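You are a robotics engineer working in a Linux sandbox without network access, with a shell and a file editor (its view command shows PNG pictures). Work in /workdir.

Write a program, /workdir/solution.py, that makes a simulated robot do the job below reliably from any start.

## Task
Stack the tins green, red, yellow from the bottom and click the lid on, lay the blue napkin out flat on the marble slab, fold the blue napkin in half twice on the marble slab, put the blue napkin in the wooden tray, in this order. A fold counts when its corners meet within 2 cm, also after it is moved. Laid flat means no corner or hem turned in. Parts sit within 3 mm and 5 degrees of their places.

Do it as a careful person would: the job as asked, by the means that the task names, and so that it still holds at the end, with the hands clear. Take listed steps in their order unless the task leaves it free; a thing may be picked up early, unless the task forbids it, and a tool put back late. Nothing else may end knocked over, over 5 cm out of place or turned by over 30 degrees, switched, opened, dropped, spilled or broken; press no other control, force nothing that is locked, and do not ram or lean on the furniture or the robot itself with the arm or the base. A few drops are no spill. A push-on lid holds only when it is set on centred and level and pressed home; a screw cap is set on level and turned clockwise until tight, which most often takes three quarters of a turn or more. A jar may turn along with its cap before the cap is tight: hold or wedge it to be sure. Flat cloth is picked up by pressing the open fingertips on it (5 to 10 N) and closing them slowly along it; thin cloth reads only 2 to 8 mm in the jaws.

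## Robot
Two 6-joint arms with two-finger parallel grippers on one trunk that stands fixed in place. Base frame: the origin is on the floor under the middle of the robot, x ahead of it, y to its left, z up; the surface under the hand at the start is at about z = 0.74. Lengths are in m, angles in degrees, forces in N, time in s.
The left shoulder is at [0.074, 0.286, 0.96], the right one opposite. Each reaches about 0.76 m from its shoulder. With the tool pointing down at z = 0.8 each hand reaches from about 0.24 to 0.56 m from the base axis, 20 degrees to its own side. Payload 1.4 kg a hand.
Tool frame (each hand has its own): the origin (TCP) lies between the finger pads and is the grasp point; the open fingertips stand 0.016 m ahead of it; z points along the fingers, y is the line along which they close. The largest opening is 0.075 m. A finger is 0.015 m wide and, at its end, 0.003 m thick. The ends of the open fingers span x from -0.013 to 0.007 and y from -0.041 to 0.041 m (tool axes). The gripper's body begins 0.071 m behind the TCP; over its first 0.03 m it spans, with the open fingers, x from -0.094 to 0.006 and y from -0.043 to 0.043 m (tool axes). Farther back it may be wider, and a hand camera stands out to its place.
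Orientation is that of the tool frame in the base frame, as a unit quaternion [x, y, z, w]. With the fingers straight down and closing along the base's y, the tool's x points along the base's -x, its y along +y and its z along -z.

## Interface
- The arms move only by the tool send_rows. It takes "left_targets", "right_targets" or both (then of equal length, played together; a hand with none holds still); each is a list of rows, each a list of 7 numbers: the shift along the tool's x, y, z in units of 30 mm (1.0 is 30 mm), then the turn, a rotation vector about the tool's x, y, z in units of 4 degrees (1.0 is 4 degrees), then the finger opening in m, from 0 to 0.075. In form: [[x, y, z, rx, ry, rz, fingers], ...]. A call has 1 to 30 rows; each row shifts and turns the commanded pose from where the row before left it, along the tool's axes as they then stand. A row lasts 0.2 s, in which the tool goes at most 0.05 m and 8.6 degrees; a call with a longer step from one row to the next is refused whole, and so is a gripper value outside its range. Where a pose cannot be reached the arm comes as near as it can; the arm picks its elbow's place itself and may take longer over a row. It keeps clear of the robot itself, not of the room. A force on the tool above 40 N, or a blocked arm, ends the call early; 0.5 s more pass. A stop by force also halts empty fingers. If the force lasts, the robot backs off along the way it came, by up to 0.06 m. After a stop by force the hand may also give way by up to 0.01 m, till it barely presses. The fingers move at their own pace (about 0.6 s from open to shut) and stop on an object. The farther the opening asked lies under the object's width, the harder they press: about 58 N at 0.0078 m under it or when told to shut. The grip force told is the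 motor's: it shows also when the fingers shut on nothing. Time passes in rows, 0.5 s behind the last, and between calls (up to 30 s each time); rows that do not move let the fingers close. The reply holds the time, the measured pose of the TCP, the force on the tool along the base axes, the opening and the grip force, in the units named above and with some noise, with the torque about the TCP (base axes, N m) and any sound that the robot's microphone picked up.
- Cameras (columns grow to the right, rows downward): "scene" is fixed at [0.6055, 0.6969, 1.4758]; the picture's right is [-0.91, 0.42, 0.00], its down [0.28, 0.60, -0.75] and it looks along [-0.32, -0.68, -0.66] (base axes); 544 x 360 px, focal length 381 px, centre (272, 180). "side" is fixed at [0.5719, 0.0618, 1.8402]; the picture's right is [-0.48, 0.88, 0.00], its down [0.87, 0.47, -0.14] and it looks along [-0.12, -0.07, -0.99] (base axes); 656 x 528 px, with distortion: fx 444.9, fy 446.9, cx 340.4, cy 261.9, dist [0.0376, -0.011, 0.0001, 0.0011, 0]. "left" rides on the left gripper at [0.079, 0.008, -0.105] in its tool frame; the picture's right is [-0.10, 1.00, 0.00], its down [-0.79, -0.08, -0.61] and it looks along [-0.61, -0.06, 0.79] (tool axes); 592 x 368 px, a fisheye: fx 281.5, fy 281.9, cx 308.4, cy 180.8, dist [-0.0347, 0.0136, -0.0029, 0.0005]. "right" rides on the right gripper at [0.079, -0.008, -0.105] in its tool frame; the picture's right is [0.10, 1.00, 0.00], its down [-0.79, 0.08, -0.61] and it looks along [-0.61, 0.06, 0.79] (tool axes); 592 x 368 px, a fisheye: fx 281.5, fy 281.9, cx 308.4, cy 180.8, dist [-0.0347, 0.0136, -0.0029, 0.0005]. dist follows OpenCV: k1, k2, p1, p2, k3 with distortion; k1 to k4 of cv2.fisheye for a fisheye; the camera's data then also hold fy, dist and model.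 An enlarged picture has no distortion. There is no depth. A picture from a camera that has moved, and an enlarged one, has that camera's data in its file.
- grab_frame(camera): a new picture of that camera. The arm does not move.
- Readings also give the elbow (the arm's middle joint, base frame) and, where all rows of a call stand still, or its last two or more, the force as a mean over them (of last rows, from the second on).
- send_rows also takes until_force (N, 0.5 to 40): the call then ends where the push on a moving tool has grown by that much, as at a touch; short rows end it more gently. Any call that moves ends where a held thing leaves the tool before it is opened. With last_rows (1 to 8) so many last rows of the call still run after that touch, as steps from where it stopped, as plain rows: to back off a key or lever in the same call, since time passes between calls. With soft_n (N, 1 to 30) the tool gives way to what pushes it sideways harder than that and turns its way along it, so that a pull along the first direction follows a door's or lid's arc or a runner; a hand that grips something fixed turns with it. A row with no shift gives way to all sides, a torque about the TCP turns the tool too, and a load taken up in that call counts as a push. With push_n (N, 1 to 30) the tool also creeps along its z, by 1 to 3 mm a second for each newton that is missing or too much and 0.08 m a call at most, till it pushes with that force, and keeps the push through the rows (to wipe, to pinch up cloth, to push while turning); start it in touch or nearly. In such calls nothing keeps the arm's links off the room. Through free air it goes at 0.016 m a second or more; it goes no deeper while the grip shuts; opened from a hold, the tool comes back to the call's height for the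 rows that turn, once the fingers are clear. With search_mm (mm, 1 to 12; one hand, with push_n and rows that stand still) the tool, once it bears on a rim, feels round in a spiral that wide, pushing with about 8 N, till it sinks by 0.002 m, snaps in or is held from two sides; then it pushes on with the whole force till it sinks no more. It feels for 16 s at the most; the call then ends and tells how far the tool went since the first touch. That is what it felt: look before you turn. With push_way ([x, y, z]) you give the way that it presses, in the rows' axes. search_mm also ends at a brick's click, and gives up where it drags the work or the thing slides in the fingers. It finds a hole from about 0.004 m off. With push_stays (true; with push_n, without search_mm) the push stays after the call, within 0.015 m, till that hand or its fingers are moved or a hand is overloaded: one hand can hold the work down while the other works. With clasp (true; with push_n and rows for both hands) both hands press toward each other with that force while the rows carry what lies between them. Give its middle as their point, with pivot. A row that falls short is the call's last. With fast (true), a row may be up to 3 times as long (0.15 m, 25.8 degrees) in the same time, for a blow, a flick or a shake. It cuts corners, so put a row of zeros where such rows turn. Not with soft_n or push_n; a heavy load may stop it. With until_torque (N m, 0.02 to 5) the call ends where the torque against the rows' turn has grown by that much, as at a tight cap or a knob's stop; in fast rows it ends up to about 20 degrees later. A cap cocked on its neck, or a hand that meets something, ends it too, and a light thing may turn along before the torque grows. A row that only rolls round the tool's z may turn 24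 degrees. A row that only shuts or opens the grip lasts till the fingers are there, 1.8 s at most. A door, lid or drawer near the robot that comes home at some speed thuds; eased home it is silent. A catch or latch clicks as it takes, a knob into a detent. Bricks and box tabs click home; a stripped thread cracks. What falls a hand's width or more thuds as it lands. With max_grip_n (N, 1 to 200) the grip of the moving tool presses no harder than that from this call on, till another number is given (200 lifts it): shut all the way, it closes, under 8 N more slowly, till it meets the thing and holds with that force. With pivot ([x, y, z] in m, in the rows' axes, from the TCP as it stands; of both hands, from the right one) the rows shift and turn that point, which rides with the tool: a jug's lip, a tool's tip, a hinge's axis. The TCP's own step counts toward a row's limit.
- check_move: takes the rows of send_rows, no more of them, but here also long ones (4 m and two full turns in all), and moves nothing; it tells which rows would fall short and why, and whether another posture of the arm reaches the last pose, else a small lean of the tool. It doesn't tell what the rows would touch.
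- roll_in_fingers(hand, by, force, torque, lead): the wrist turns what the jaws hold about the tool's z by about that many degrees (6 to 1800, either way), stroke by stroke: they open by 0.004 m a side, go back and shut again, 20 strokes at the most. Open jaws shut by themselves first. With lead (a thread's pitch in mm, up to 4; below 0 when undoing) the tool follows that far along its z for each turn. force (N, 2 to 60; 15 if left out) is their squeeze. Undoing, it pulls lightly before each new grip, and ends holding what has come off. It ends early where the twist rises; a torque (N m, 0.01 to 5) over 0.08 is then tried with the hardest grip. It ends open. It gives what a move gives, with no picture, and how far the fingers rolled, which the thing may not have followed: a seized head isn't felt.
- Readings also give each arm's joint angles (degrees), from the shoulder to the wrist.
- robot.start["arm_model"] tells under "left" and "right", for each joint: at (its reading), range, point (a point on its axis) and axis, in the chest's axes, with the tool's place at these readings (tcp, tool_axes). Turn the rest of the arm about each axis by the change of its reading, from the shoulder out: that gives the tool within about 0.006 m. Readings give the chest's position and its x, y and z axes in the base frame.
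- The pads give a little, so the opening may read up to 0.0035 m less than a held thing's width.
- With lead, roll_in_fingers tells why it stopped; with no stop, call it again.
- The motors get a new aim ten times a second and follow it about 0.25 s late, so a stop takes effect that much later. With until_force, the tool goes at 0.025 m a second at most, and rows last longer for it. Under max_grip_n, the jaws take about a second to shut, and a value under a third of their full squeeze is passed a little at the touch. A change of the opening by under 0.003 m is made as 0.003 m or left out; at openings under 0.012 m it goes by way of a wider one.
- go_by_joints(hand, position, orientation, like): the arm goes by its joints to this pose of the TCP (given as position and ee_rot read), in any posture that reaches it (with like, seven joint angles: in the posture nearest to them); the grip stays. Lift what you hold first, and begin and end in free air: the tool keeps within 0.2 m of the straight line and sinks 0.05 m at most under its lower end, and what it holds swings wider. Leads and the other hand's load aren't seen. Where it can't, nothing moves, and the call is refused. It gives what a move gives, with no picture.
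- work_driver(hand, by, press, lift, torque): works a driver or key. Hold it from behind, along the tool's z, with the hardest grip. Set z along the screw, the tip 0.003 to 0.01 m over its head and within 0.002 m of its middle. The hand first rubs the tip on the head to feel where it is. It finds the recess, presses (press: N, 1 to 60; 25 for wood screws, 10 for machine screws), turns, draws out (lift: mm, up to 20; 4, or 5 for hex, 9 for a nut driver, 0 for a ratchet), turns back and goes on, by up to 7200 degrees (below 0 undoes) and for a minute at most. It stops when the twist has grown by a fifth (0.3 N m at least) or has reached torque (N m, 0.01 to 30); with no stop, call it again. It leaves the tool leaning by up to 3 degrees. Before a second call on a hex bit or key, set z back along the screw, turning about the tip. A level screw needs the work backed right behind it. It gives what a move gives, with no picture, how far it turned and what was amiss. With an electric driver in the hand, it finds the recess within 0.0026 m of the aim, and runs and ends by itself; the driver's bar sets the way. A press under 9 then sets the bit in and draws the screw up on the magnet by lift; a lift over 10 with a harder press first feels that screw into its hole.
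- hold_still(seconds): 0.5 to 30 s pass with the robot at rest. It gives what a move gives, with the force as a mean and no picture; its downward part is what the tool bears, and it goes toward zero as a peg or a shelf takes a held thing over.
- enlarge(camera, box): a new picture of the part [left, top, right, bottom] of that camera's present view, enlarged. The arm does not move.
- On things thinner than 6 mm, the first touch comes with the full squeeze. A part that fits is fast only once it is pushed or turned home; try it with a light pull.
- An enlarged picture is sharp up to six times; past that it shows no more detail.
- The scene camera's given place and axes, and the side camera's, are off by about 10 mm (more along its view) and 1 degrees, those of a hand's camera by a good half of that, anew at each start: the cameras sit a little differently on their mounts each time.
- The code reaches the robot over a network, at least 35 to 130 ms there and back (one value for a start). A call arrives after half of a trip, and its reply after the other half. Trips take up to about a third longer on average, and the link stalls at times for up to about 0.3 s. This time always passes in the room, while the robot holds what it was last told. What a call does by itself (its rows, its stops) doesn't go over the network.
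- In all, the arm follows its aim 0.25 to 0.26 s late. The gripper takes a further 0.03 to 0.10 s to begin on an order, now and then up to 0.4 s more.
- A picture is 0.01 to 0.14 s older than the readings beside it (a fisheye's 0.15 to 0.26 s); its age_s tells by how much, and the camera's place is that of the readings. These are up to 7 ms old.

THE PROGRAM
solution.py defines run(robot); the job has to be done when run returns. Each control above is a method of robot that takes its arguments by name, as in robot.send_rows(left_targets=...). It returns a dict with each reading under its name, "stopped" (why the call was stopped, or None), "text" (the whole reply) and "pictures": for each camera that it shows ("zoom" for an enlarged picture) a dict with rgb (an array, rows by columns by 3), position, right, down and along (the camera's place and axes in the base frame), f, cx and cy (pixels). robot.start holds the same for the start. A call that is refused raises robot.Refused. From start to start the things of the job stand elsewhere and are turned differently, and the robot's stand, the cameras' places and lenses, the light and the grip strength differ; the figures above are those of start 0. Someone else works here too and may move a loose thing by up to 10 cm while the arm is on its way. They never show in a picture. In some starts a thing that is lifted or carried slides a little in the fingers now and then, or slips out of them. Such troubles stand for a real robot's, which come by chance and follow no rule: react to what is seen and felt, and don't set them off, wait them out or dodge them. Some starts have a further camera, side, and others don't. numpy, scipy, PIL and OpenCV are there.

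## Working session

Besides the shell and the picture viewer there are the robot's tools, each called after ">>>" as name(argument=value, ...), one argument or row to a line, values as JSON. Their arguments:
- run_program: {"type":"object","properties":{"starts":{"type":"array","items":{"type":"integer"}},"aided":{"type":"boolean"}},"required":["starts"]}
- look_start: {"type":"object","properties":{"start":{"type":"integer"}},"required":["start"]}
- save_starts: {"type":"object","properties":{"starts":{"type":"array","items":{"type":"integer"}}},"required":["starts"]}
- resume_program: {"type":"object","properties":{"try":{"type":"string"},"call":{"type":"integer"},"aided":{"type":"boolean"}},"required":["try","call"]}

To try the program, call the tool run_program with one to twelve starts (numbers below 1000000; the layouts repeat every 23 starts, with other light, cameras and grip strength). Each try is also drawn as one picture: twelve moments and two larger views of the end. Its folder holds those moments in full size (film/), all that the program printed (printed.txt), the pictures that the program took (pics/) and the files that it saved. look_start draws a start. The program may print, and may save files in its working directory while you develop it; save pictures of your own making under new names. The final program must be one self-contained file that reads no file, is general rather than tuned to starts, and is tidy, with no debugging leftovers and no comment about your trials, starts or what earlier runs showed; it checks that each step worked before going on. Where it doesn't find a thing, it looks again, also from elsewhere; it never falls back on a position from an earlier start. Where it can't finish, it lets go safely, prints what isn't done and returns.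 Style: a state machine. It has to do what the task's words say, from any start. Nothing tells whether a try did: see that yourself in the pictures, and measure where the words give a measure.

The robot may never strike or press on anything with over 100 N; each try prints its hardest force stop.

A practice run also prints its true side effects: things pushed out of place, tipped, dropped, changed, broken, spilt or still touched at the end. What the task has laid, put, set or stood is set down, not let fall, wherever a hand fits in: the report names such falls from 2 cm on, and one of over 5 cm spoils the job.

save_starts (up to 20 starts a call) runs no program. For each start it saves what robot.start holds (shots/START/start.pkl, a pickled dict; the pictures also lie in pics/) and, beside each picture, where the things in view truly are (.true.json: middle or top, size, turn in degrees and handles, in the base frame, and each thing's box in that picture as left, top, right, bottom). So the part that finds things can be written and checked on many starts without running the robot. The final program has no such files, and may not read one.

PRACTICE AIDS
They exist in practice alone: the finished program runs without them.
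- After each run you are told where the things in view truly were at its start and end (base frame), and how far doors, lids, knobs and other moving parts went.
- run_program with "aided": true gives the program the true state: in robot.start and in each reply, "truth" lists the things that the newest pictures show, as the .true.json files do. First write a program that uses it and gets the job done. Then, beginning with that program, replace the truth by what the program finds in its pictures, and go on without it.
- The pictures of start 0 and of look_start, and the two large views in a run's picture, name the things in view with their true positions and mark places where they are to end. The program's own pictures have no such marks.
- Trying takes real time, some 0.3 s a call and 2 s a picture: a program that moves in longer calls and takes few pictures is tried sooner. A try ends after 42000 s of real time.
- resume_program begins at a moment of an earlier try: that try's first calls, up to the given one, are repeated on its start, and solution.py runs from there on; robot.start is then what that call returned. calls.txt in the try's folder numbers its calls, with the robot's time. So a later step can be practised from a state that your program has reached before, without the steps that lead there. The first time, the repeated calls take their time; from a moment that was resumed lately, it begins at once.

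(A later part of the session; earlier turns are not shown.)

```bash
cd /workdir && cat src/c_rig.py
```

```text
# ---------------------------------------------------------------- the arms

# Balls that wrap the hand: x, y, z from the shut fingertips, the share of the opening that adds to y, and the radius.
HAND_BALLS = np.array([[x, side * y, z, side / 2, radius]
                       for x, y, z, radius in [(-0.003, 0.001, -0.012, 0.012), (-0.014, 0.003, -0.042, 0.021),
                                               (-0.015, 0.008, -0.078, 0.025), (-0.07, 0.008, -0.078, 0.025)]
                       for side in (-1, 1)] + [[0.083, 0, -0.128, 0, 0.025], [-0.044, 0, -0.11, 0, 0.05]])
ARM_RADII = np.r_[HAND_BALLS[:, 4], 0.045, 0.045, 0.05, 0.045, 0.045, 0.055, 0.045, 0.045, 0.055]
NO_ARM = np.zeros((len(ARM_RADII), 3))
OPEN_FINGERTIPS = np.array([[0.0064, -0.039, -0.001], [0.0064, 0.039, -0.001]])
FINGER_SHAPE = np.array([[0.009, -0.002, 0.002], [0.009, 0.006, 0.002], [-0.008, -0.002, 0.002],
                         [-0.06, -0.002, -0.085], [0.004, -0.002, -0.085], [0.004, 0.03, -0.085]])
PALM_SHAPE = np.array(list(itertools.product((-0.094, 0.008), (-0.046, 0.046), (-0.08, -0.117))))


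def arms_apart(balls, others):
    squares = np.sum(balls ** 2, -1)[..., None] + np.sum(others ** 2, -1)[..., None, :] - 2 * balls @ np.swapaxes(others, -1, -2)
    return (np.sqrt(np.abs(squares)) - ARM_RADII[:, None] - ARM_RADII).min((-1, -2))


class Arm:
    """One arm: its readings, what it was last told, and how its true pose differs from the read one."""

    # Spreads of the calibrated errors: joint zeros, sag per N m, the camera's mount and the arm's.
    SPREAD = np.r_[np.radians([0.6, 0.6, 0.6, 3, 2.5, 3]), np.radians([0.01, 0.04, 0.04, 0.3, 0.3, 0.3]),
                   [0.008] * 3, np.radians([0.5] * 3), [0.004] * 3, np.radians([0.3, 1.0, 0.1])]
    SAG = np.radians([0, 0.14, 0, 0.35, 0.7, 0])
    PLAY = np.radians(0.12)

    def __init__(self, name, start):
        self.name = name
        chest = pose(np.array(start["chest axes"]).T, start["chest position"])
        self.chain = Chain(start["arm_model"][name], chest)
        self.lens = View(start["pictures"][name])
        self.mount = inverse(self.chain.tool) @ self.lens.frame
        self.errors = np.zeros(len(self.SPREAD))
        self.play = np.zeros(6)
        self.balance = np.ones(3, np.float32)
        self.read(start)
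        self.aim = self.angles
        self.jaw = self.opening

    def read(self, reply):
        axes = Rotation.from_quat(reply[self.name + "_ee_rot"]).as_matrix()
        self.angles = self.chain.solve(pose(axes, reply[self.name + "_position"] + TIP_AHEAD * axes[:, 2]))[0]
        self.opening = float(np.clip(reply[self.name + "_opening"], 0, JAW_OPEN))
        self.squeeze = reply[self.name + "_finger_force"]
        self.force = np.array(reply.get(self.name + "_mean force", reply[self.name + "_wrist_force"]))

    def _bend(self, angles, errors):
        """True minus read joint angles."""
        hand = self.chain.forward(angles) @ np.array([-0.04, 0, -0.12, 1])
        return errors[:6] + (self.SAG + errors[6:12]) * self.chain.torques(angles, hand[..., :3], -10 * UP)

    def _stand(self, errors):
        """How the whole arm is displaced; the readings are about right in the home posture."""
        home = self.chain.forward(self.chain.home + self._bend(self.chain.home, errors))
        return shifted(small_pose(errors[18:]), self.chain.tool[:3, 3]) @ pose(np.eye(3), -home[:3, 3])

    def true_pose(self, angles, errors=None, play=None):
        errors = self.errors if errors is None else errors
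        bent = angles + self._bend(angles, errors) + (self.play if play is None else play)
        return self._stand(errors) @ self.chain.forward(bent)

    def camera_in_hand(self, errors=None):
        errors = self.errors if errors is None else errors
        return self.mount @ small_pose(errors[12:18])

    def solve(self, target):
        """The joint readings at which the hand truly has a pose, and the degrees of room there."""
        angles, room = self.chain.solve(inverse(self._stand(self.errors)) @ target)
        angles = angles - self._bend(angles, self.errors) - self.play
        return angles, np.minimum(self.chain.solve(self.chain.forward(angles))[1], room + 2)

    @property
    def pose(self):
        return self.true_pose(self.angles)

    @property
    def tip(self):
        return self.pose[:3, 3]

    def shifted_aims(self, shifts):
        return self.solve(shifted(self.true_pose(self.aim), shifts))[0]

    def rows(self, track, openings):
        """The rows for send_rows that lead through a list of joint aims."""
        poses = self.chain.forward(track) @ pose(np.eye(3), -TIP_AHEAD * UP)
        steps = inverse(poses[:-1]) @ poses[1:]
        return np.c_[steps[:, :3, 3] / 0.03, np.degrees(rotvec_of(steps[:, :3, :3])) / 4, np.broadcast_to(openings, len(steps))]

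    def outward(self, point):
        return bearing(point - self.chain.foot)

    def distance(self, point):
        return norm(level(point - self.chain.foot))

    def balls(self, angles, opening=None):
        """The middles of balls with ARM_RADII that wrap the arm, from the fingertips to the shoulder."""
        points, axes = self.chain.joints(angles)
        shoulder, elbow, knuckle, wrist = np.moveaxis(points[..., 1:5, :], -2, 0)
        motor = wrist - 0.06 * self.chain.signs[4] * axes[..., 4, :]
        limbs = np.stack([motor, wrist, *np.linspace(knuckle, elbow, 4), *np.linspace(elbow, shoulder, 4)[1:]], -2)
        hand = HAND_BALLS[:, :3] + HAND_BALLS[:, 3:4] * [0, self.opening if opening is None else opening, 0]
        return np.concatenate([apply(self.true_pose(angles), hand), limbs], -2)


class Rig:
    """Both arms with their cameras, and what they have to keep clear of."""

    def __init__(self, robot):
        self.robot = robot
        self.arms = self.left, self.right = [Arm(name, robot.start) for name in HANDS]
        self.slab = None
        self.posts = {"mast": (2 * UP, 0.04)}
        self.sounds = ""
        self.random = np.random.default_rng(0)

    def other(self, arm):
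        return self.right if arm is self.left else self.left

    def nearer(self, point):
        return min(self.arms, key=lambda arm: arm.distance(point))

    @property
    def table(self):
        return TABLE_HEIGHT if self.slab is None else self.slab.centre[2] - SLAB_THICKNESS

    def on_surface(self, points):
        return at_height(points, self.table + SLAB_THICKNESS * (self.slab.beyond(level(points)) < 0))

    # ------------------------------------------------------------ keeping clear

    def clearance(self, arm, angles, opening=JAW_OPEN, ignore=(), other_balls=None):
        """The least distance of the arm from the table, the robot and the upright things in posts."""
        balls, other = arm.balls(angles, opening), self.other(arm)
        others = other.balls(other.angles) if other_balls is None else other_balls
        hand, both_radii = slice(len(HAND_BALLS)), ARM_RADII[:, None] + ARM_RADII
        past_trunk = np.where(LEFT, np.abs(balls), balls) - np.abs(arm.chain.foot) - [0.11, 0.12, -0.05]
        gaps = [(balls[..., 4:, 2] - ARM_RADII[4:]).min(-1) - self.table - TRAY_HEIGHT + 0.004,
                arms_apart(balls, others),
                (norm(balls[..., hand, None, :] - balls[..., None, -3:, :]) - both_radii[hand, -3:]).min((-1, -2)) - 0.015,
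                (norm(np.maximum(past_trunk, 0)) - ARM_RADII)[..., :-3].min(-1)]
        for name, (top, radius) in self.posts.items():
            if name not in ignore:
                beside, above = norm(level(balls - top)) - radius, balls[..., 2] - top[2]
                gaps.append((np.hypot(np.maximum(beside, 0), np.maximum(above, 0)) - ARM_RADII).min(-1))
        return np.min(gaps, axis=0)

    def strain(self, arm, targets, opening, ignore=(), other_balls=None):
        """A cost for poses: small in easy reach, infinite out of reach or too close to something."""
        angles, room = arm.solve(targets)
        clear = self.clearance(arm, angles, opening, ignore, other_balls)
        cost = np.maximum(12 - room, 0) / 12 + np.maximum(0.025 - clear, 0) / 0.025
        return np.where((room > 2) & (clear > 0.004), cost, np.inf)

    @staticmethod
    def cheapest_route(arm, options, costs, start):
        """Picks one pose from each row of options so that costs and joint travel are least; returns poses and cost."""
        totals, previous, choices = np.zeros(1), arm.solve(start)[0][None], []
        for angles, cost in zip(arm.solve(options)[0], costs):
            ways = totals + 10 * cdist(angles, previous, "sqeuclidean")
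            totals, previous = ways.min(1) + cost, angles
            choices.append(ways.argmin(1))
        picks = [totals.argmin()]
        for choice in choices[:0:-1]:
            picks.insert(0, choice[picks[0]])
        return options[np.arange(len(options)), picks], totals.min()

    # ------------------------------------------------------------ moving

    def note(self, reply):
        for arm in self.arms:
            arm.read(reply)
        self.sounds += " ".join(line for line in reply["text"].splitlines() if line.startswith("heard"))

    def wait(self, seconds=0.5):
        self.note(self.robot.hold_still(seconds=seconds))

    def send(self, tracks, jaws=None):
        """Plays one list of joint aims per arm, a row each; a step that is too long for a row is halved."""
        tracks = {arm: np.array([arm.aim, *track]) for arm, track in tracks.items()}
        rows = {arm: arm.rows(track, (jaws or {}).get(arm, arm.jaw)) for arm, track in tracks.items()}
        too_long = np.any([(norm(steps[:, :3]) > 1.63) | (norm(steps[:, 3:6]) > 2.1) for steps in rows.values()], axis=0)
        if too_long.any():
            long = np.flatnonzero(too_long)
            return self.send({arm: np.insert(track[1:], long, (track[long] + track[long + 1]) / 2, 0) for arm, track in tracks.items()},
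                             {arm: np.repeat(steps[:, 6], 1 + too_long) for arm, steps in rows.items()})
        for first in range(0, len(too_long), 30):
            reply = self.robot.send_rows(**{arm.name + "_targets": rows[arm][first:first + 30].tolist() for arm in rows})
            self.note(reply)
            for arm, track in tracks.items():
                arm.aim, arm.jaw = track[:first + 31][-1], rows[arm][:first + 30][-1, 6]
            if reply["stopped"] or "out of reach" in reply["text"]:
                for arm in tracks:
                    arm.aim = arm.angles
                raise Setback(f"the arm was stopped: {reply['stopped'] or 'out of reach'}")

    def swing(self, goals, pace=0.045):
        """Moves arms straight in joint space."""
        count = 1
        while True:
            tracks = {arm: np.linspace(arm.aim, goal, count + 1) for arm, goal in goals.items()}
            steps = [gap(arm.chain.forward(track[:-1]), arm.chain.forward(track[1:])) for arm, track in tracks.items()]
            excess = max(max(way.max() / pace, angle.max() / 8) for way, angle in steps)
            if excess <= 1:
                return self.send({arm: track[1:] for arm, track in tracks.items()})
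            count = int(np.ceil(count * excess))

    def follow(self, routes, pace=0.03):
        """Moves hands together along straight lines through lists of poses; pace is in metres a row."""
        routes = {arm: np.array([arm.true_pose(arm.aim), *route]) for arm, route in routes.items()}
        needs = [np.maximum(way / pace, angle / 7) for way, angle in (gap(r[:-1], r[1:]) for r in routes.values())]
        counts = np.maximum(np.ceil(np.max(needs, axis=0)), 1).astype(int)
        tracks = {}
        for arm, route in routes.items():
            poses = np.concatenate([blend(a, b, np.arange(1, n + 1) / n) for a, b, n in zip(route, route[1:], counts)])
            angles, room = arm.solve(poses)
            if room.min() < -12:
                raise Setback(f"the {arm.name} arm cannot follow its way")
            tracks[arm] = np.clip(angles, *arm.chain.limits.T)
        self.send(tracks)

    def go(self, arm, target, pace=0.03):
        self.follow({arm: [target]}, pace)

    def travel(self, arm, target, opening=JAW_OPEN):
        """Takes an empty hand to a pose, by a detour if something is in the way."""
        goal, widest = arm.solve(target)[0], max(opening, arm.opening)
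        arm.jaw = opening
        need = min(0.025, self.clearance(arm, np.array([arm.angles, goal]), widest).min() - 0.003)
        if self.clearance(arm, np.linspace(arm.angles, goal, 25), widest).min() < need:
            middle = (arm.angles + goal) / 2
            vias = middle + self.random.normal(size=(200, 6)) * np.linspace(0.1, 0.6, 200)[:, None]
            vias, room = arm.chain.solve(arm.chain.forward(vias))
            vias = vias[room > 3]
            ways = np.concatenate([np.linspace(arm.angles, vias, 14), np.linspace(vias, goal, 14)])
            clear = self.clearance(arm, ways, widest).min(0)
            if clear.max() < min(need, 0.003):
                raise Setback(f"no free way for the {arm.name} arm")
            self.swing({arm: vias[np.argmax(np.minimum(clear, need) - 0.002 * norm(vias - middle))]})
        self.swing({arm: goal})

    def settle(self, targets, within=0.001, tries=8):
        """Nudges the aims until the joints' friction and sag no longer keep the hands off their poses."""
        for _ in range(tries):
            aims = {}
            for arm, target in targets.items():
                way, angle = gap(arm.pose, target)
                if way > within or angle > 1.0:
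                    aims[arm] = arm.aim + np.clip(arm.solve(target)[0] - arm.angles, -0.03, 0.03)
            if not aims:
                break
            self.swing(aims)

    def press(self, forces, rows=2, air=0.0):
        """Goes through a gap of air, then shifts the aims so that the soft joints add these forces at the fingertips."""
        tracks = {}
        for arm, force in forces.items():
            touch = arm.shifted_aims(air * unit(force))
            tracks[arm] = np.linspace(touch, touch + arm.chain.torques(arm.angles, arm.tip, force) / JOINT_STIFFNESS, rows + 1)
        self.send(tracks)

    def set_jaws(self, openings):
        self.send({arm: [arm.aim] for arm in openings}, openings)

    def rest_pose(self, arm):
        side = np.sign(arm.chain.foot[1])
        return hand_pose(at_height(arm.chain.foot + 0.27 * heading(0.7 * side), 1.03), 0.7 * side, 0.4)

    def rest(self, arm):
        if gap(arm.pose, self.rest_pose(arm))[0] > 0.03:
            self.travel(arm, self.rest_pose(arm))

    # ------------------------------------------------------------ looking

    def sight(self, arm, poses, points):
        """Which points the camera would see, past its open fingers and the other arm, from hand poses."""
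        cameras = poses @ arm.camera_in_hand()
        local = apply(inverse(cameras), points)
        across, down = np.moveaxis(local[..., :2] / np.maximum(local[..., 2:], 1e-3), -1, 0)
        past_fingers = (down < -0.16 + 0.7 * np.clip(np.abs(across) - 0.35, 0, 0.6)) | ((np.abs(across) < 0.18) & (down < 0.2))
        other = self.other(arm)
        eyes = cameras[..., None, :3, 3]
        balls = other.balls(other.angles) - eyes
        rays = unit(points - eyes)
        along = np.maximum(rays @ np.swapaxes(balls, -1, -2), 0)
        past_arm = (norm(balls)[..., None, :] ** 2 - along ** 2 > ARM_RADII ** 2)[..., 2:].all(-1)
        return past_fingers & past_arm & (np.abs(across) < 1.0) & (down > -1.05)

    def lookouts(self, arm, middle, heights, count=6000):
        """Reachable, clear hand poses around a point, and their joint angles."""
        random = self.random.uniform
        swing = arm.outward(middle) + random(-0.7, 0.7, count)
        tips = at_height(arm.chain.foot + random(0.15, 0.62, (count, 1)) * heading(swing), self.table + random(*heights, count))
        poses = hand_pose(tips, swing + random(-1.8, 1.8, count), random(0, 0.9, count), swing + random(-1.2, 1.2, count))
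        poses = poses[(arm.chain.solve(poses)[1] > 7) & (tips[:, 0] > 0.24) & (np.abs(swing) < 1.2)]
        angles = arm.solve(poses)[0]
        clear = self.clearance(arm, angles) > 0.03
        return poses[clear], angles[clear]

    def go_look(self, arm, points, steepness=1.0, away_from=None):
        """Takes an open hand to where its camera sees the points at about that sine of slope, and returns the view."""
        poses, angles = self.lookouts(arm, points.mean(0), (0.14, 0.45))
        eyes = (poses @ arm.camera_in_hand())[:, :3, 3]
        score = (4 * self.sight(arm, poses, points).mean(1) - 2 * np.abs(unit(eyes[:, None] - points)[..., 2] - steepness).mean(1)
                 - 0.05 * np.abs(angles - arm.angles).max(1))
        if away_from is not None:
            score += 3 * np.minimum(norm(eyes - away_from), 0.2)
        best = np.argsort(-score)[:30]
        direct = self.clearance(arm, np.linspace(arm.angles, angles[best], 12)[2:]).min(0) > 0.025
        for choice in best[np.argsort(-score[best] - 0.3 * direct)][::10]:
            with contextlib.suppress(Setback):
                self.travel(arm, poses[choice])
                return self.look(arm, points)
        raise Setback(f"the {arm.name} arm cannot get to where it would see")

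    def snapshot(self, arm, points):
        """An enlarged picture from a hand's camera that takes in the points, with the robot masked out."""
        self.wait()
        lens = arm.lens
        lens.frame = arm.pose @ arm.camera_in_hand()
        pixels = np.clip(lens.project(points), [60, 0], lens.size - [60, 0])
        low = np.minimum(pixels.min(0), lens.size - 100)
        box = np.r_[low, np.maximum(pixels.max(0), low + [100, 40])]
        view = View(self.robot.enlarge(camera=arm.name, box=[int(v) for v in box])["pictures"]["zoom"], arm.balance)
        view.frame = lens.frame
        view.cover(apply(arm.pose, PALM_SHAPE))
        for side in (-1, 1):
            view.cover(apply(arm.pose, (FINGER_SHAPE + [0, arm.opening / 2, 0]) * [1, side, 1]))
        other = self.other(arm)
        for middle, radius in zip(other.balls(other.angles), ARM_RADII):
            view.cover(middle + ring(0, radius) @ turn_onto(UP, middle - view.eye).T)
        return view

    def register(self, arm, view, spread, doubts):
        """Corrects a view's pose, and the arm's play with it, by the slab's edges; returns those edges."""
        def camera(play):
            return arm.true_pose(arm.angles, play=play) @ arm.camera_in_hand()

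        for doubt in doubts:
            edges = slab_edges(view, self.slab, doubt)
            arm.play = least_squares(lambda play: np.r_[edge_misfit(camera(play), edges, self.slab), play / spread],
                                     np.zeros(6), loss="soft_l1", x_scale=0.01).x
            view.frame = camera(arm.play)
        return edges

    def look(self, arm, points):
        arm.play = np.zeros(6)
        view = self.snapshot(arm, points)
        self.register(arm, view, Arm.PLAY, [0.02])
        return view

    # ------------------------------------------------------------ calibrating

    def locate_slab(self):
        """Finds the slab roughly, from the hands' present places or else from others."""
        for swing in (None, 0.0, -0.6, 0.6):
            if swing is not None:
                self.swing({arm: arm.solve(hand_pose(at_height(arm.chain.foot + 0.27 * heading(swing), 1.0), swing, 0.25))[0]
                            for arm in self.arms})
            cameras = HANDS + ("scene",)
            views = [View(self.robot.grab_frame(camera=name)["pictures"][name]) for name in cameras]
            score, slab = max((find_slab(view) for view in views), key=lambda found: found[0])
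            if score > 0.45:
                self.slab = slab
                return
        raise Setback("the marble slab is not in sight")

    def measure_fingertips(self, arm):
        """Holds the open fingers in front of the slab and returns the rays to their tips."""
        poses, angles = self.lookouts(arm, self.slab.centre, (0.12, 0.2))
        eyes = (poses @ arm.camera_in_hand())[:, None, :3, 3]
        rays = unit(apply(poses, OPEN_FINGERTIPS) - eyes)
        behind = eyes + rays * (self.slab.centre[2] - eyes[..., 2:]) / np.minimum(rays[..., 2:], -0.01)
        order = np.argsort(self.slab.beyond(behind).max(1) + 0.02 * np.abs(angles - arm.angles).max(1))
        for choice in order[:40:10]:
            self.travel(arm, poses[choice])
            tips = apply(arm.pose, OPEN_FINGERTIPS)
            view = self.snapshot(arm, apply(arm.pose, ring(0, 0.058)))
            rays = find_fingertips(view, view.project(tips))
            if rays is not None:
                return rays
        raise Setback(f"the {arm.name} fingertips cannot be made out")

    def sight_slab(self, arm, count=10):
        """Views the slab from postures that differ much; returns joint angles, view and edge rays for each."""
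        outline = self.slab.outline(8)
        poses, angles = self.lookouts(arm, self.slab.centre, (0.12, 0.35))
        seen = self.sight(arm, poses, outline).mean(1)
        good = seen >= min(0.6, np.percentile(seen, 90))
        poses, angles, chosen = poses[good], angles[good], [seen[good].argmax()]
        weights = np.array([2, 2, 1.5, 2, 2, 0.7])
        while len(chosen) < count:
            chosen.append(norm((angles[:, None] - angles[chosen]) * weights).min(1).argmax())
        sightings = []
        while chosen:
            nearest = min(chosen, key=lambda i: np.abs(angles[i] - arm.angles).max())
            chosen.remove(nearest)
            self.travel(arm, poses[nearest])
            view = self.snapshot(arm, Square(self.slab.centre, self.slab.yaw, SLAB_SIDE + 0.08).outline(4))
            edges = self.register(arm, view, 0.06, [0.13, 0.05, 0.012])
            arm.play = np.zeros(6)
            if len(set(edges[:, 0])) >= 3:
                sightings.append((arm.angles, view, edges))
        if len(sightings) < 6:
            raise Setback(f"the {arm.name} camera saw too little of the slab")
        return list(zip(*sightings))

    def calibrate(self):
        """Fits both arms' errors and the slab's place to views of the slab and of the fingertips."""
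        angles, views, edges, tips = {}, {}, {}, {}
        for arm in self.arms:
            self.rest(self.other(arm))
            angles[arm], views[arm], edges[arm] = self.sight_slab(arm)
            tips[arm] = self.measure_fingertips(arm)
        spread = np.r_[0.05, 0.05, 0.003, 0.1, Arm.SPREAD, Arm.SPREAD]

        def unpack(values):
            values = values * spread
            slab = Square(self.slab.centre + values[:3], self.slab.yaw + values[3], SLAB_SIDE)
            return slab, dict(zip(self.arms, values[4:].reshape(2, -1)))

        def cameras(arm, errors):
            return arm.true_pose(np.array(angles[arm]), errors[arm]) @ arm.camera_in_hand(errors[arm])

        def misfit(values):
            slab, errors = unpack(values)
            parts = [values]
            for arm in self.arms:
                rays = unit(apply(inverse(arm.camera_in_hand(errors[arm])), OPEN_FINGERTIPS))
                parts.append((rays - tips[arm]).ravel() / 0.002)
                parts += [edge_misfit(camera, seen, slab) / 2 for camera, seen in zip(cameras(arm, errors), edges[arm])]
            return np.concatenate(parts)

        values = np.zeros(len(spread))
        for doubt in (0.015, 0.006, 0.004):
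            values = least_squares(misfit, values, loss="soft_l1", max_nfev=25, ftol=1e-4).x
            slab, errors = unpack(values)
            for arm in self.arms:
                for view, camera in zip(views[arm], cameras(arm, errors)):
                    view.frame = camera
                edges[arm] = [slab_edges(view, slab, doubt) for view in views[arm]]
        if np.median(np.abs(misfit(values))) > 0.7 or min(sum(map(len, edges[arm])) for arm in self.arms) < 500:
            raise Setback("the views of the slab do not agree")
        self.slab = slab
        for arm in self.arms:
            arm.errors = errors[arm]
            arm.balance = arm.balance * white_balance(views[arm], slab)
```

```bash
cd /workdir && cat src/b3_napkin.py && sed -n 1,80p src/a_geometry.py && cat dev/hooks.py dev/jobhooks.py dev/clothhooks.py
```

```text
# ---------------------------------------------------------------- seeing the napkin and the tray

def looks_like_tray(rgb):
    red, green, blue = np.moveaxis(rgb, -1, 0)
    return (green - blue < 0.49 * (red - blue)) & (red > 1.25 * blue) & (green > 0.42 * red) & (red > 40)


def find_tray(view, around):
    """The tray's place near a point, on that level, and how well a reddish square fits there."""
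    plan = Plan(around, 0.3, 0.002)
    rgb = view.sample(plan.points)
    napkin = morph(blueness(rgb) > 0.16, cv2.MORPH_CLOSE, 8)
    votes = np.where(looks_like_tray(rgb) | napkin, 1.0 - 0.3 * napkin, -1.0 * (looks_like_wood(rgb) | looks_like_marble(rgb)))
    return best_square(plan, votes * view.shows(plan.points), TRAY_SIDE)


def blueness(rgb):
    return np.log((rgb[..., 2] + 12) / (rgb[..., 0] + 12))


def morph(mask, operation, radius):
    kernel = cv2.getStructuringElement(cv2.MORPH_ELLIPSE, (2 * radius + 1, 2 * radius + 1))
    return cv2.morphologyEx(mask.astype(np.uint8), operation, kernel) > 0


def weave_of(blue, mask):
    """The local direction of the check, as complex numbers with four times its bearing."""
    down, across = np.gradient(cv2.GaussianBlur(blue.astype(np.float32), (0, 0), 2))
    weights = np.hypot(down, across) * morph(mask, cv2.MORPH_ERODE, 4)
    angles = 4 * np.arctan2(down, across)
    real, imaginary, total = (cv2.GaussianBlur(weights * part, (0, 0), 14) for part in (np.cos(angles), np.sin(angles), 1))
    return (real + 1j * imaginary) / (total + 1e-4)


def fit_line(points, start, end, doubt=0.02):
    """Shifts the ends of a stretch sideways, by about doubt at most, onto the line that most of the points follow."""
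    along = unit(level(end - start))
    across = np.cross(UP, along)
    shares = (points - start) @ along / norm(level(end - start))
    shifts = consensus(np.c_[1 - shares, shares], (points - start) @ across, np.ones(len(points)), np.full(2, doubt), 0.003)
    return np.array([start, end]) + shifts[:, None] * across


def legs_of(corners):
    """For each corner of a four-sided figure, the directions of its sides: lengthwise, then across."""
    return unit(corners[[[1, 3], [0, 2], [3, 1], [2, 0]]] - corners[:, None])


class Cloth:
    """The napkin's silhouette on a plan with millimetre cells, pieced together from views."""

    def __init__(self, plan, views):
        self.plan, self.views = plan, views
        shown, blue, stripes = np.zeros((3, *plan.points.shape[:2]), bool)
        for view in views:
            rgb, fresh = view.sample(plan.points), view.shows(plan.points) & ~shown
            tint = cv2.GaussianBlur(blueness(rgb), (0, 0), 1)
            blue |= morph(fresh & (tint > 0.16) & (rgb[..., 2] > rgb[..., 0] + 14), cv2.MORPH_OPEN, 1)
            stripes |= fresh & (tint > -0.115) & (rgb[..., 0] < view.glare)
            shown |= fresh
        stripes = morph(stripes & morph(blue, cv2.MORPH_DILATE, 9), cv2.MORPH_OPEN, 2)
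        labels, _ = ndimage.label(ndimage.binary_fill_holes(morph(blue | stripes, cv2.MORPH_CLOSE, 9)))
        self.mask = mask = (labels > 0) & (labels == np.bincount(labels.ravel(), blue.ravel()).argmax())
        self.share = mask.sum() * (plan.cell / NAPKIN_SIDE) ** 2
        if self.share < 0.03:
            raise Setback("the napkin is not in sight")
        self.centre = plan.points[mask].mean(0)
        self.hidden = plan.points[morph(mask, cv2.MORPH_DILATE, 12) & ~shown][::40]
        columns, rows = cv2.findContours(mask.astype(np.uint8), cv2.RETR_EXTERNAL, cv2.CHAIN_APPROX_NONE)[0][0][::3, 0].T
        border, weave = plan.points[rows, columns], weave_of(blue, mask)[rows, columns]
        inward = unit(np.cross(np.roll(border, -6, 0) - np.roll(border, 6, 0), UP))
        behind, ahead = (unit(level(np.roll(border, steps, 0) - border)) for steps in (12, -12))
        hemness, *leg_fits = (np.real(weave * np.exp(-4j * bearing(way))) for way in (inward, behind, ahead))
        cornerness = np.maximum(np.min(leg_fits, axis=0), 0) * np.cross(behind, ahead)[:, 2]
        in_view = morph(shown, cv2.MORPH_ERODE, 6)[rows, columns]
        if in_view.sum() < 20:
            raise Setback("the napkin's edge is not in sight")
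        self.outline, self.inward, self.hemness, self.cornerness = (part[in_view] for part in (border, inward, hemness, cornerness))

    def near_hem(self):
        """The right and left end of the longest straight hem that faces the robot."""
        facing = (self.inward[:, 0] > 0.6) & (self.hemness > 0.2)
        if facing.sum() >= 20:
            points = self.outline[facing]
            start, end = fit_line(points, *(np.median(points, 0) + [[0, -0.15, 0], [0, 0.15, 0]]), 0.08)
            along = unit(end - start)
            places, offsets = np.array([along, np.cross(along, UP)]) @ (self.outline - start).T
            hem = places[facing & (np.abs(offsets) < 0.012) & (np.abs(self.inward @ along) < 0.4)]
            if len(hem) >= 20:
                places = places[(np.abs(offsets) < 0.015) & (places > hem.min() - 0.025) & (places < hem.max() + 0.025)]
                return start + np.array([[places.min()], [places.max()]]) * along
        return np.array([self.centre, self.centre])

    def corners(self):
        """The corners of the best four-sided figure: near right, far right, far left, near left."""
        box = self.plan.place(cv2.boxPoints(cv2.minAreaRect(self.plan.cells(self.outline).astype(np.float32))))
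        box = at_height(box[np.argsort(bearing(box - box.mean(0)))], self.centre[2])
        lines = []
        for start, end in zip(box, np.roll(box, -1, 0)):
            inward = np.cross(UP, unit(end - start))
            points = self.outline[(self.inward @ inward > 0.8) & ((self.outline - start) @ inward < 0.05)]
            lines.append(np.cross(*at_height(fit_line(points, start, end), 1.0)))
        crossings = np.cross(np.roll(lines, 1, 0), lines)
        crossings = at_height(crossings / crossings[:, 2:], self.centre[2])
        return np.array([self.sharpen(*corner) for corner in zip(crossings, legs_of(crossings))])

    def sharpen(self, corner, legs):
        """Moves a corner to where the stretches of the outline next to it would meet."""
        for _ in range(2):
            places = ((self.outline - corner) @ np.linalg.pinv(legs)).T
            beside = (np.abs(places) < 0.015) & (np.abs(places[::-1] - 0.025) < 0.011)
            corner = corner + (np.array([np.median(np.r_[off[near], 0]) for off, near in zip(places, beside)]) + 0.0007) @ legs
        return corner

    def gaps(self, points):
        """How far points lie from the outline."""
        return cdist(points[:, :2], self.outline[:, :2]).min(1)


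class Swatch:
    """The look of the napkin at one of its corners, by which that corner is found again."""

    def __init__(self, views, corner, legs):
        self.tints = self.sample(views, corner, legs, -15, 48)

    @staticmethod
    def sample(views, corner, legs, first, last):
        """The tints on a millimetre grid along a corner's legs."""
        points = corner + np.dstack(np.meshgrid(*[np.arange(first, last) / 1000] * 2)) @ legs
        tints = np.select([view.shows(points) for view in views], [blueness(view.sample(points)) for view in views])
        return cv2.GaussianBlur(np.clip(tints, -0.18, 0.3).astype(np.float32), (0, 0), 1.5)

    def find(self, views, guess, legs, reach, margin):
        """The corner's place within reach (mm) of a guess, and how well it fits; margin (mm) is the bare ground round it."""
        area = self.sample(views, guess, legs, -margin - reach, 48 + reach)
        fits = cv2.matchTemplate(area, self.tints[15 - margin:, 15 - margin:], cv2.TM_CCOEFF_NORMED)
        _, fit, _, cell = cv2.minMaxLoc(fits)
        return guess + (np.array(cell) - reach) / 1000 @ legs, fit
"""Stacks and closes a tiffin, then spreads a napkin, folds it twice and puts it in the tray.

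Everything is measured with the hand cameras. The marble slab serves as the target against
which the arms are calibrated, and as the reference in every later picture.
"""
import collections
import contextlib
import functools
import itertools
from dataclasses import dataclass

import cv2
import numpy as np
from scipy import ndimage
from scipy.optimize import least_squares
from scipy.spatial.distance import cdist
from scipy.spatial.transform import Rotation

HANDS = ("left", "right")
AHEAD, LEFT, UP = np.eye(3)
FINGERS_DOWN = np.diag([-1.0, 1.0, -1.0])

TABLE_HEIGHT = 0.74
SLAB_SIDE, SLAB_THICKNESS = 0.37, 0.01
MARBLE_TINT = np.array([1.06, 1.0, 0.87])

# A tin is placed by the middle line of its bead, the lid by its outer edge.
RIM_RADIUS, RIM_HEIGHT, BEAD_RADIUS = 0.0428, 0.0445, 0.00175
LID_RADIUS, LID_HEIGHT, KNOB_HEIGHT = 0.045, 0.0065, 0.0215
TIN_PITCH, LID_PITCH = 0.04, 0.002
SCAN_STEP = 0.00025

NAPKIN_SIDE, FOLD_TOLERANCE = 0.31, 0.013
TRAY_SIDE, TRAY_WALL, TRAY_FLOOR, TRAY_HEIGHT = 0.215, 0.005, 0.005, 0.022

JAW_OPEN = 0.075
TIP_AHEAD = 0.016
JOINT_STIFFNESS = np.array([75.0, 75.0, 75.0, 10.0, 10.0, 10.0])


class Setback(Exception):
    """A step did not work out; the job may look again and retry."""


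# ---------------------------------------------------------------- geometry

def norm(v):
    return np.linalg.norm(v, axis=-1)


def unit(v):
    v = np.asarray(v, float)
    return v / np.maximum(norm(v), 1e-12)[..., None]


def turn(rotvec):
    rotvec = np.array(rotvec, float)
    return Rotation.from_rotvec(rotvec.reshape(-1, 3)).as_matrix().reshape(rotvec.shape + (3,))


def rotvec_of(matrix):
    return Rotation.from_matrix(matrix).as_rotvec()


def turn_onto(a, b):
    """The smallest rotation that takes direction a to direction b."""
    a, b = unit(a), unit(b)
    axis = np.cross(a, b)
    return turn(unit(axis) * np.arctan2(norm(axis), a @ b))


def pose(axes, origin):
    origin = np.asarray(origin, float)
    result = np.zeros(np.broadcast_shapes(np.shape(axes)[:-2], origin.shape[:-1]) + (4, 4))
    result[..., :3, :3], result[..., :3, 3], result[..., 3, 3] = axes, origin, 1
    return result


def small_pose(six):
    return pose(turn(six[3:6]), six[:3])


# ================================================================ DEV HOOKS
import pickle, time, os, traceback, copy
np.set_printoptions(precision=4, suppress=True, linewidth=180)
_lf = open('log.txt', 'a') if '/runs/' in os.getcwd() else None
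class Spy:
    def __init__(s, robot, n=0):
        s._r=robot; s.n=n; s.start=robot.start; s.Refused=robot.Refused; s.truth={}; s.t=robot.start.get('time',0); s.see(robot.start); s.t0=time.time(); print(time.strftime('%H:%M:%S'),file=_lf)
    def see(s,r):
        for t in r.get('truth') or []: s.truth[t['name']]=t
        s.t=r.get('time',s.t); s.last=r
    def __getattr__(s, name):
        f=getattr(s._r,name)
        def call(**k):
            s.n+=1; r=f(**k); s.see(r)
            extra=[l for l in r['text'].splitlines() if not l.startswith(('time','left_','right_','chest','taken')) and 'f, cx' not in l and 'joints allow' not in l]
            if extra or r['stopped']: log('  REPLY',name,r['stopped'],extra,r.get('left_joint angles'),r.get('right_joint angles'))
            return r
        return call
SPY=None; SHOTS=[]
def log(*a): print(f'[{SPY.n} {SPY.t:.0f}s {time.time()-SPY.t0:.0f}r]' if SPY else '',*a,file=_lf,flush=True)
def keep(view,tag='',**k):
    v=copy.copy(view); v.rgb=view.rgb.clip(0,255).astype(np.uint8)
    os.makedirs('v',exist_ok=True); pickle.dump(dict(view=v.__dict__,tag=tag,n=SPY.n,truth=copy.deepcopy(SPY.truth),**k),open(f'v/{SPY.n:04d}.pkl','wb'))
def _wrap(cls,name,after):
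    f=getattr(cls,name)
    def g(self,*a,**k):
        r=f(self,*a,**k); after(self,r,*a,**k); return r
    setattr(cls,name,g)
_keep=lambda rig,v,arm,*a,**k: keep(v,arm.name,hand=arm.pose,opening=arm.opening,slab=rig.slab.__dict__)
_wrap(Rig,'snapshot',_keep); _wrap(Rig,'look',_keep)
_FIX={}
def fixed(cam,c,r,tag=''):
    if cam not in _FIX: _FIX[cam]=View(SPY.grab_frame(camera=cam)['pictures'][cam])
    v=_FIX[cam]; px=v.project(np.array(c)+r*np.r_[np.eye(3),-np.eye(3)])
    box=np.clip(np.r_[px.min(0),px.max(0)],0,np.r_[v.size,v.size]).round().astype(int).tolist()
    try: keep(View(SPY.enlarge(camera=cam,box=box)['pictures']['zoom']),cam+' '+str(tag))
    except SPY.Refused as e: log('refused',e)
def tru(n): return [t for k,t in SPY.truth.items() if n in k][0]
def rel(a,b):
    try: return ((np.array(tru(a)['centre'])-tru(b)['centre'])*1e3).round(1),tru(a)['tilt']
    except Exception: return ''
def _cg(t,v): h=t.held; log('  grip',t.load,(t.grip[:3,3]*1e3).round(1),'tilt',np.degrees(h[:2,2]).round(1),'open',t.carrier.opening)
_wrap(Tiffin,'check_grip',_cg)
_wrap(Tiffin,'plan',lambda t,r,n:log('PLAN',n,r[0].name,r[2]))
_wrap(Tiffin,'aim_at_stack',lambda t,r:log('  aimed',rel(t.load,t.stack[-1]),((t.held[:3,3]-t.places[t.stack[-1]])*1e3).round(1)))
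_wrap(Tiffin,'refind',lambda t,r,a,n:log('  refind',n,r[:3,3],np.degrees(r[:2,2]).round(1)))
Job.note=lambda j,e:log('SETBACK',j.state,repr(e),[f.name for f in traceback.extract_tb(e.__traceback__) if f.name!='g'][1:])
def checkpoint(job):
    r=job.rig.robot; job.rig.robot=None; os.makedirs('ck',exist_ok=True)
    class P(pickle.Pickler):
        def persistent_id(s,o): return o.__name__ if isinstance(o,type) and globals().get(o.__name__) is o and o.__module__==Job.__module__ else None
    with open(f'ck/{SPY.n:04d}.pkl','wb') as f: P(f).dump((job,SPY.truth))
    job.rig.robot=r
def restore(robot,run,n):
    global SPY
    class U(pickle.Unpickler):
        def persistent_load(s,name): return globals()[name]
    job,truth=U(open(f'/workdir/runs/{run}/ck/{n:04d}.pkl','rb')).load()
    SPY=job.rig.robot=Spy(robot,n); SPY.truth={**truth,**SPY.truth}
    return job
_wrap(Job,'step',lambda j,r:(log('STATE ->',j.state),checkpoint(j)))
RESUME=None
def main(job): job.run()
def run(robot):
    global SPY
    if RESUME: job=restore(robot,*RESUME)
    else: SPY=Spy(robot); job=Job(SPY)
    try: main(job)
    except Exception: log(traceback.format_exc())
    log('END')
def quick(robot,run,n,base=0):
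    job=restore(robot,run,n); SPY.n=base
    job.__dict__.setdefault('scrapes',0); job.folds=job.folds or 0; job.napkin.hands.misses=0; JOB[0]=job
    for a in job.rig.arms: a.read(robot.start); a.aim=a.angles; a.jaw=a.opening if a.opening>0.008 else 0.0
    return job
def nap(tag=''):
    t=tru('blue napkin'); c=np.array(t['own_corners']); log('NAP',tag,(c*1e3).round().astype(int).tolist(),'open',t['lies_open'],'top',t['top_z'],'jaws',[round(SPY.last[h+'_opening']*1e3,1) for h in HANDS if h+'_opening' in SPY.last]); return c
def desc(p): return f"yaw {np.degrees(bearing(-(turn_onto(p[:3, 2], -UP) @ p[:3, 0]))):.0f} z {p[:3,2].round(2)}"
def close_up(rig,arm,r=0.06): rig.snapshot(arm,ring(arm.tip,r))
def script(f,*ck):
    global run
    def run(robot):
        job=quick(robot,*ck)
        try: f(job,job.rig,ClothHands(job.rig))
        except Exception: log(traceback.format_exc())
        log('END')
LASTN={}
def _ci(c,r,plan,views): LASTN['views']=list(views)
_wrap(Cloth,'__init__',_ci)
def _dump():
    os.makedirs('n',exist_ok=True); pickle.dump(LASTN['d'],open(f"n/{LASTN['d']['n']:04d}.pkl",'wb'))
def _obs(n,r,centre,*a):
    c=n.cloth; im=np.zeros(c.plan.points.shape,np.uint8)
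    for v in LASTN['views'][::-1]:
        s=v.shows(c.plan.points); im[s]=v.sample(c.plan.points).clip(0,255)[s]
    t=SPY.truth.get('blue napkin'); sl=n.rig.slab; tc=None
    if t: tc=sl.centre+(np.array(t['own_corners'])-SPY.truth['marble slab']['top'])@yawed(sl.yaw).T
    who=[f.name for f in traceback.extract_stack() if f.name not in('g','_obs')][-1]
    LASTN['d']=dict(n=SPY.n,who=who,im=cv2.imencode('.png',im)[1],centre=c.plan.points.mean((0,1)),c=c.centre,outline=c.outline,hem=c.near_hem(),true=tc,open=t and t['lies_open'],bites=[],slab=sl.__dict__); _dump()
    log('  seen',who,len(LASTN['views']),'share',round(c.share,2),'hem',norm(np.diff(c.near_hem(),axis=0)).round(3),'open',t and t['lies_open'])
_wrap(Napkin,'observe',_obs)
_pinch=ClothHands.pinch
def _pn(h,bites,*a):
    if 'd' in LASTN: LASTN['d']['bites']+=[(b.edge,b.inward) for b in bites.values()]; _dump()
    try: _pinch(h,bites,*a)
    finally: log('  drawn',[(a.name,round(a.opening*1e3,1),mm(a.tip-b.middle),desc(a.pose)) for a,b in bites.items()])
ClothHands.pinch=_pn
FILM=False
_follow=Rig.follow
def _fo(rig,routes,pace=0.03):
    r=np.array(list(routes.values())[0])
    if FILM and traceback.extract_stack()[-2].name=='carry' and r[:,2,3].max()>1.0:
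        j=r[:,2,3].argmax()+1; _follow(rig,{a:q[:j] for a,q in routes.items()},pace)
        fixed('scene',np.mean([a.tip for a in routes],0)-0.16*UP,0.21,'hang'); routes={a:q[j:] for a,q in routes.items()}
    _follow(rig,routes,pace)
Rig.follow=_fo
Cloth.__getstate__=lambda c:{**c.__dict__,'views':[]}
Plan.__getstate__=lambda p:{**p.__dict__,'points':p.points.astype(np.float32)}
def _shape(j,r,*a):
    c=j.napkin.cloth
    try:
        co=c.corners; sides=np.roll(co,-1,0)-co; m=lambda x:(np.array(x)*1e3).round().astype(int).tolist()
        s=['sides',m(norm(sides)),'cg',m(c.gaps(co)),'eg',m(c.gaps((co+np.linspace(0.1,.9,12)[:,None,None]*sides).reshape(-1,3)).max())]
        if 'blue napkin' in SPY.truth: tc=np.array(tru('blue napkin')['own_corners']); s+=['true',m(norm(np.roll(tc,-1,0)-tc)),m(norm(tc[:2]-tc[2:])),tru('blue napkin')['lies_open']]
        log('  SHAPE',j.state,'->',r,*s)
        if j.folds and 'blue napkin' in SPY.truth: nap()
    except Exception as e: log('  SHAPE',e)
_wrap(Job,'next_for_napkin',_shape)
def _sw(s,r,views,guess,legs,reach,margin):
    e=''
    if 'blue napkin' in SPY.truth: c=truec(JOB[0].rig); d=c-r[0]; e=mm(d[norm(d)<0.06])
    log('  swatch','top' if not margin else 'low','shift',mm(r[0]-guess)[:2],'fit',round(r[1],2),'true-found',e)
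_wrap(Swatch,'find',_sw)
JOB=[None]
_step=Job.step
def _st(j): JOB[0]=j; _step(j)
Job.step=_st
LIMIT=2400
def _lim(j,r):
    if time.time()-SPY.t0>LIMIT and not j.folds: raise TimeoutError('dev limit')
_wrap(Job,'step',_lim)
```

```bash
cd /workdir && cat dev/v.py dev/vv.py dev/logs.sh; ls runs/099_start15/v; dev/logs.sh 099 "STATE|drawn|landed|SPREAD|swatch|SETB|Err|SHAPE" 220
```

```text
#!/usr/bin/env python3
# v.py run lo hi [cols size tagfilter]
from lib import *
a=sys.argv[1:]
os.system("rm -f /workdir/view/v.png"); vs=views(a[0],int(a[1]),int(a[2])); cols=int(a[3]) if len(a)>3 else 4; sz=int(a[4]) if len(a)>4 else 400
if len(a)>5: vs=[d for d in vs if any(t in d['tag'] for t in a[5].split(','))]
vs=list({d['n']:d for d in vs}.values()); print(len(vs)); save('v',montage([label(u8(d['v'].rgb),f"{d['n']} {d['tag']}") for d in vs],cols,sz,sz))
#!/usr/bin/env python3
# vv.py runs(comma) slice cols size [tags]
from lib import *
a=sys.argv[1:]; os.system("rm -f /workdir/view/v.png"); ims=[]
for r in sorted(sum([glob.glob(f'/workdir/runs/{x}')+glob.glob(f'/workdir/runs/{x}_*') for x in a[0].split(',')],[])):
    r=os.path.basename(r); fs=sorted(glob.glob(rundir(r)+'/v/*.pkl'))[-int(os.environ.get('LAST',60)):]
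    vs=[d for d in map(lv,fs) if len(a)<5 or any(t in d['tag'] for t in a[4].split(','))]
    ims+=[label(cv2.resize(u8(d['v'].rgb),None,fx=int(a[3])/max(d['v'].size),fy=int(a[3])/max(d['v'].size),interpolation=cv2.INTER_AREA),f"{r.replace('_start','/')} {d['n']} {d['tag']}") for d in eval(f'vs[{a[1]}]')]
print(len(ims)); save('v',montage(ims,int(a[2]),int(a[3]),max(i.shape[0] for i in ims)))
#!/bin/bash
# logs.sh RUN [grep pattern] [width]
for d in /workdir/runs/$1*; do echo "== $(basename $d)"; grep -v "^    \|^$\|Traceback" $d/log.txt | grep -E "${2:-.}" | sed "s/np.float64//g" | cut -c1-${3:-170}; done
0289.pkl
0292.pkl
0295.pkl
0310.pkl
0312.pkl
0316.pkl
0319.pkl
0322.pkl
0324.pkl
0327.pkl
0330.pkl
0343.pkl
0355.pkl
0358.pkl
0361.pkl
0364.pkl
0365.pkl
0376.pkl
== 099_start15
[295 396s 14r]   SHAPE find_napkin -> fold_once sides [308, 299, 312, 314] cg [4, 2, 1, 6] eg 6 true [313, 300, 307, 314] [437, 435] 0.96
[295 396s 14r] STATE -> fold_once
[304 414s 45r]   drawn [('left', 2.4, [9, 4, 4], 'yaw 92 z [-0.04  0.41 -0.91]'), ('right', 2.1, [15, 3, 2], 'yaw 96 z [-0.05  0.57 -0.82]')]
[305 418s 66r]   landed [([3, 1, 6], [0.03, 0.41, -0.91], [[-2, 19, -5], [21, 29, -18]]), ([-7, 3, 1], [0.32, 0.63, -0.71], [[41, -26, -13], [-10, -15, 8]])]
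[308 425s 103r] SPREAD released [16, 5] [[550, 444, 11], [545, 455, 1], [563, 144, 1], [558, 143, 1]] top 15
[319 442s 119r]   swatch top shift [1, -4] fit 0.79 true-found [[5, 5, -5], [0, 4, -5]]
[322 446s 122r]   swatch top shift [-2, 2] fit 0.97 true-found [[-2, 0, 5], [-7, 11, -5]]
[322 446s 124r]   SHAPE fold_once -> fold_twice sides [153, 308, 153, 318] cg [2, 3, 6, 3] eg 6 true [16, 312, 5, 301] [300, 312] 0.49
[322 446s 124r] STATE -> fold_twice
[324 446s 126r] SPREAD fold_once [16, 5] [[550, 444, 11], [545, 455, 1], [563, 144, 1], [558, 143, 1]] top 15
[327 451s 129r]   swatch top shift [0, -4] fit 0.78 true-found [[6, 5, -5], [1, 4, -5]]
[330 454s 132r]   swatch top shift [-2, 2] fit 0.97 true-found [[-2, 0, 5], [-7, 11, -5]]
[337 468s 158r]   drawn [('left', 2.8, [1, -15, 2], 'yaw 3 z [ 0.   -0.02 -1.  ]')]
[338 470s 175r]   landed [([2, 2, 5], [0.01, -0.03, -1.0], [[55, 18, 16], [38, 27, -3], [55, -22, -23], [50, -24, -23]])]
[341 476s 200r] SPREAD released [27, 11, 10, 31, 31, 7] [[564, 141, 9], [552, 153, 30], [563, 149, 1], [558, 144, 1]] top 33
[352 487s 240r] SPREAD smoothed [19, 8, 8, 16, 15, 7] [[567, 143, 1], [555, 146, 15], [562, 149, 1], [559, 143, 1]] top 32
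[361 500s 251r]   swatch top shift [0, 0] fit 0.87 true-found [[5, -4, -5], [-7, -1, 9], [0, 2, -5], [-3, -4, -5]]
[364 505s 255r]   SHAPE fold_twice -> put_away sides [158, 155, 163, 155] cg [2, 2, 1, 1] eg 5 true [19, 16, 7, 8] [8, 15] 0.26
[364 505s 255r] STATE -> put_away
[365 505s 256r] SPREAD fold_twice [19, 8, 8, 16, 15, 7] [[567, 143, 1], [555, 146, 15], [562, 149, 1], [559, 143, 1]] top 32
[372 516s 282r]   drawn [('left', 1.0, [6, -6, 4], 'yaw 12 z [ 0.31 -0.09 -0.95]')]
[373 518s 293r] SETBACK put_away Setback('the arm was stopped: stopped in row 5 (left hand): the held thing left the tool; the commanded pose is now the measured one') ['put_away', 'put_away', 'carry', '_fo', 'follow', '
[375 521s 296r] STATE -> find_napkin
[376 521s 296r] SPREAD put_away [19, 6, 6, 17, 17, 6] [[567, 146, 1], [556, 151, 16], [564, 151, 1], [561, 146, 1]] top 32
```

```bash
cd /workdir/dev && python3 v.py 099 324 376 3 520 && ls ../view
```

```text
10
a.png
a8.png
scenes.png
sides.png
v.png
```

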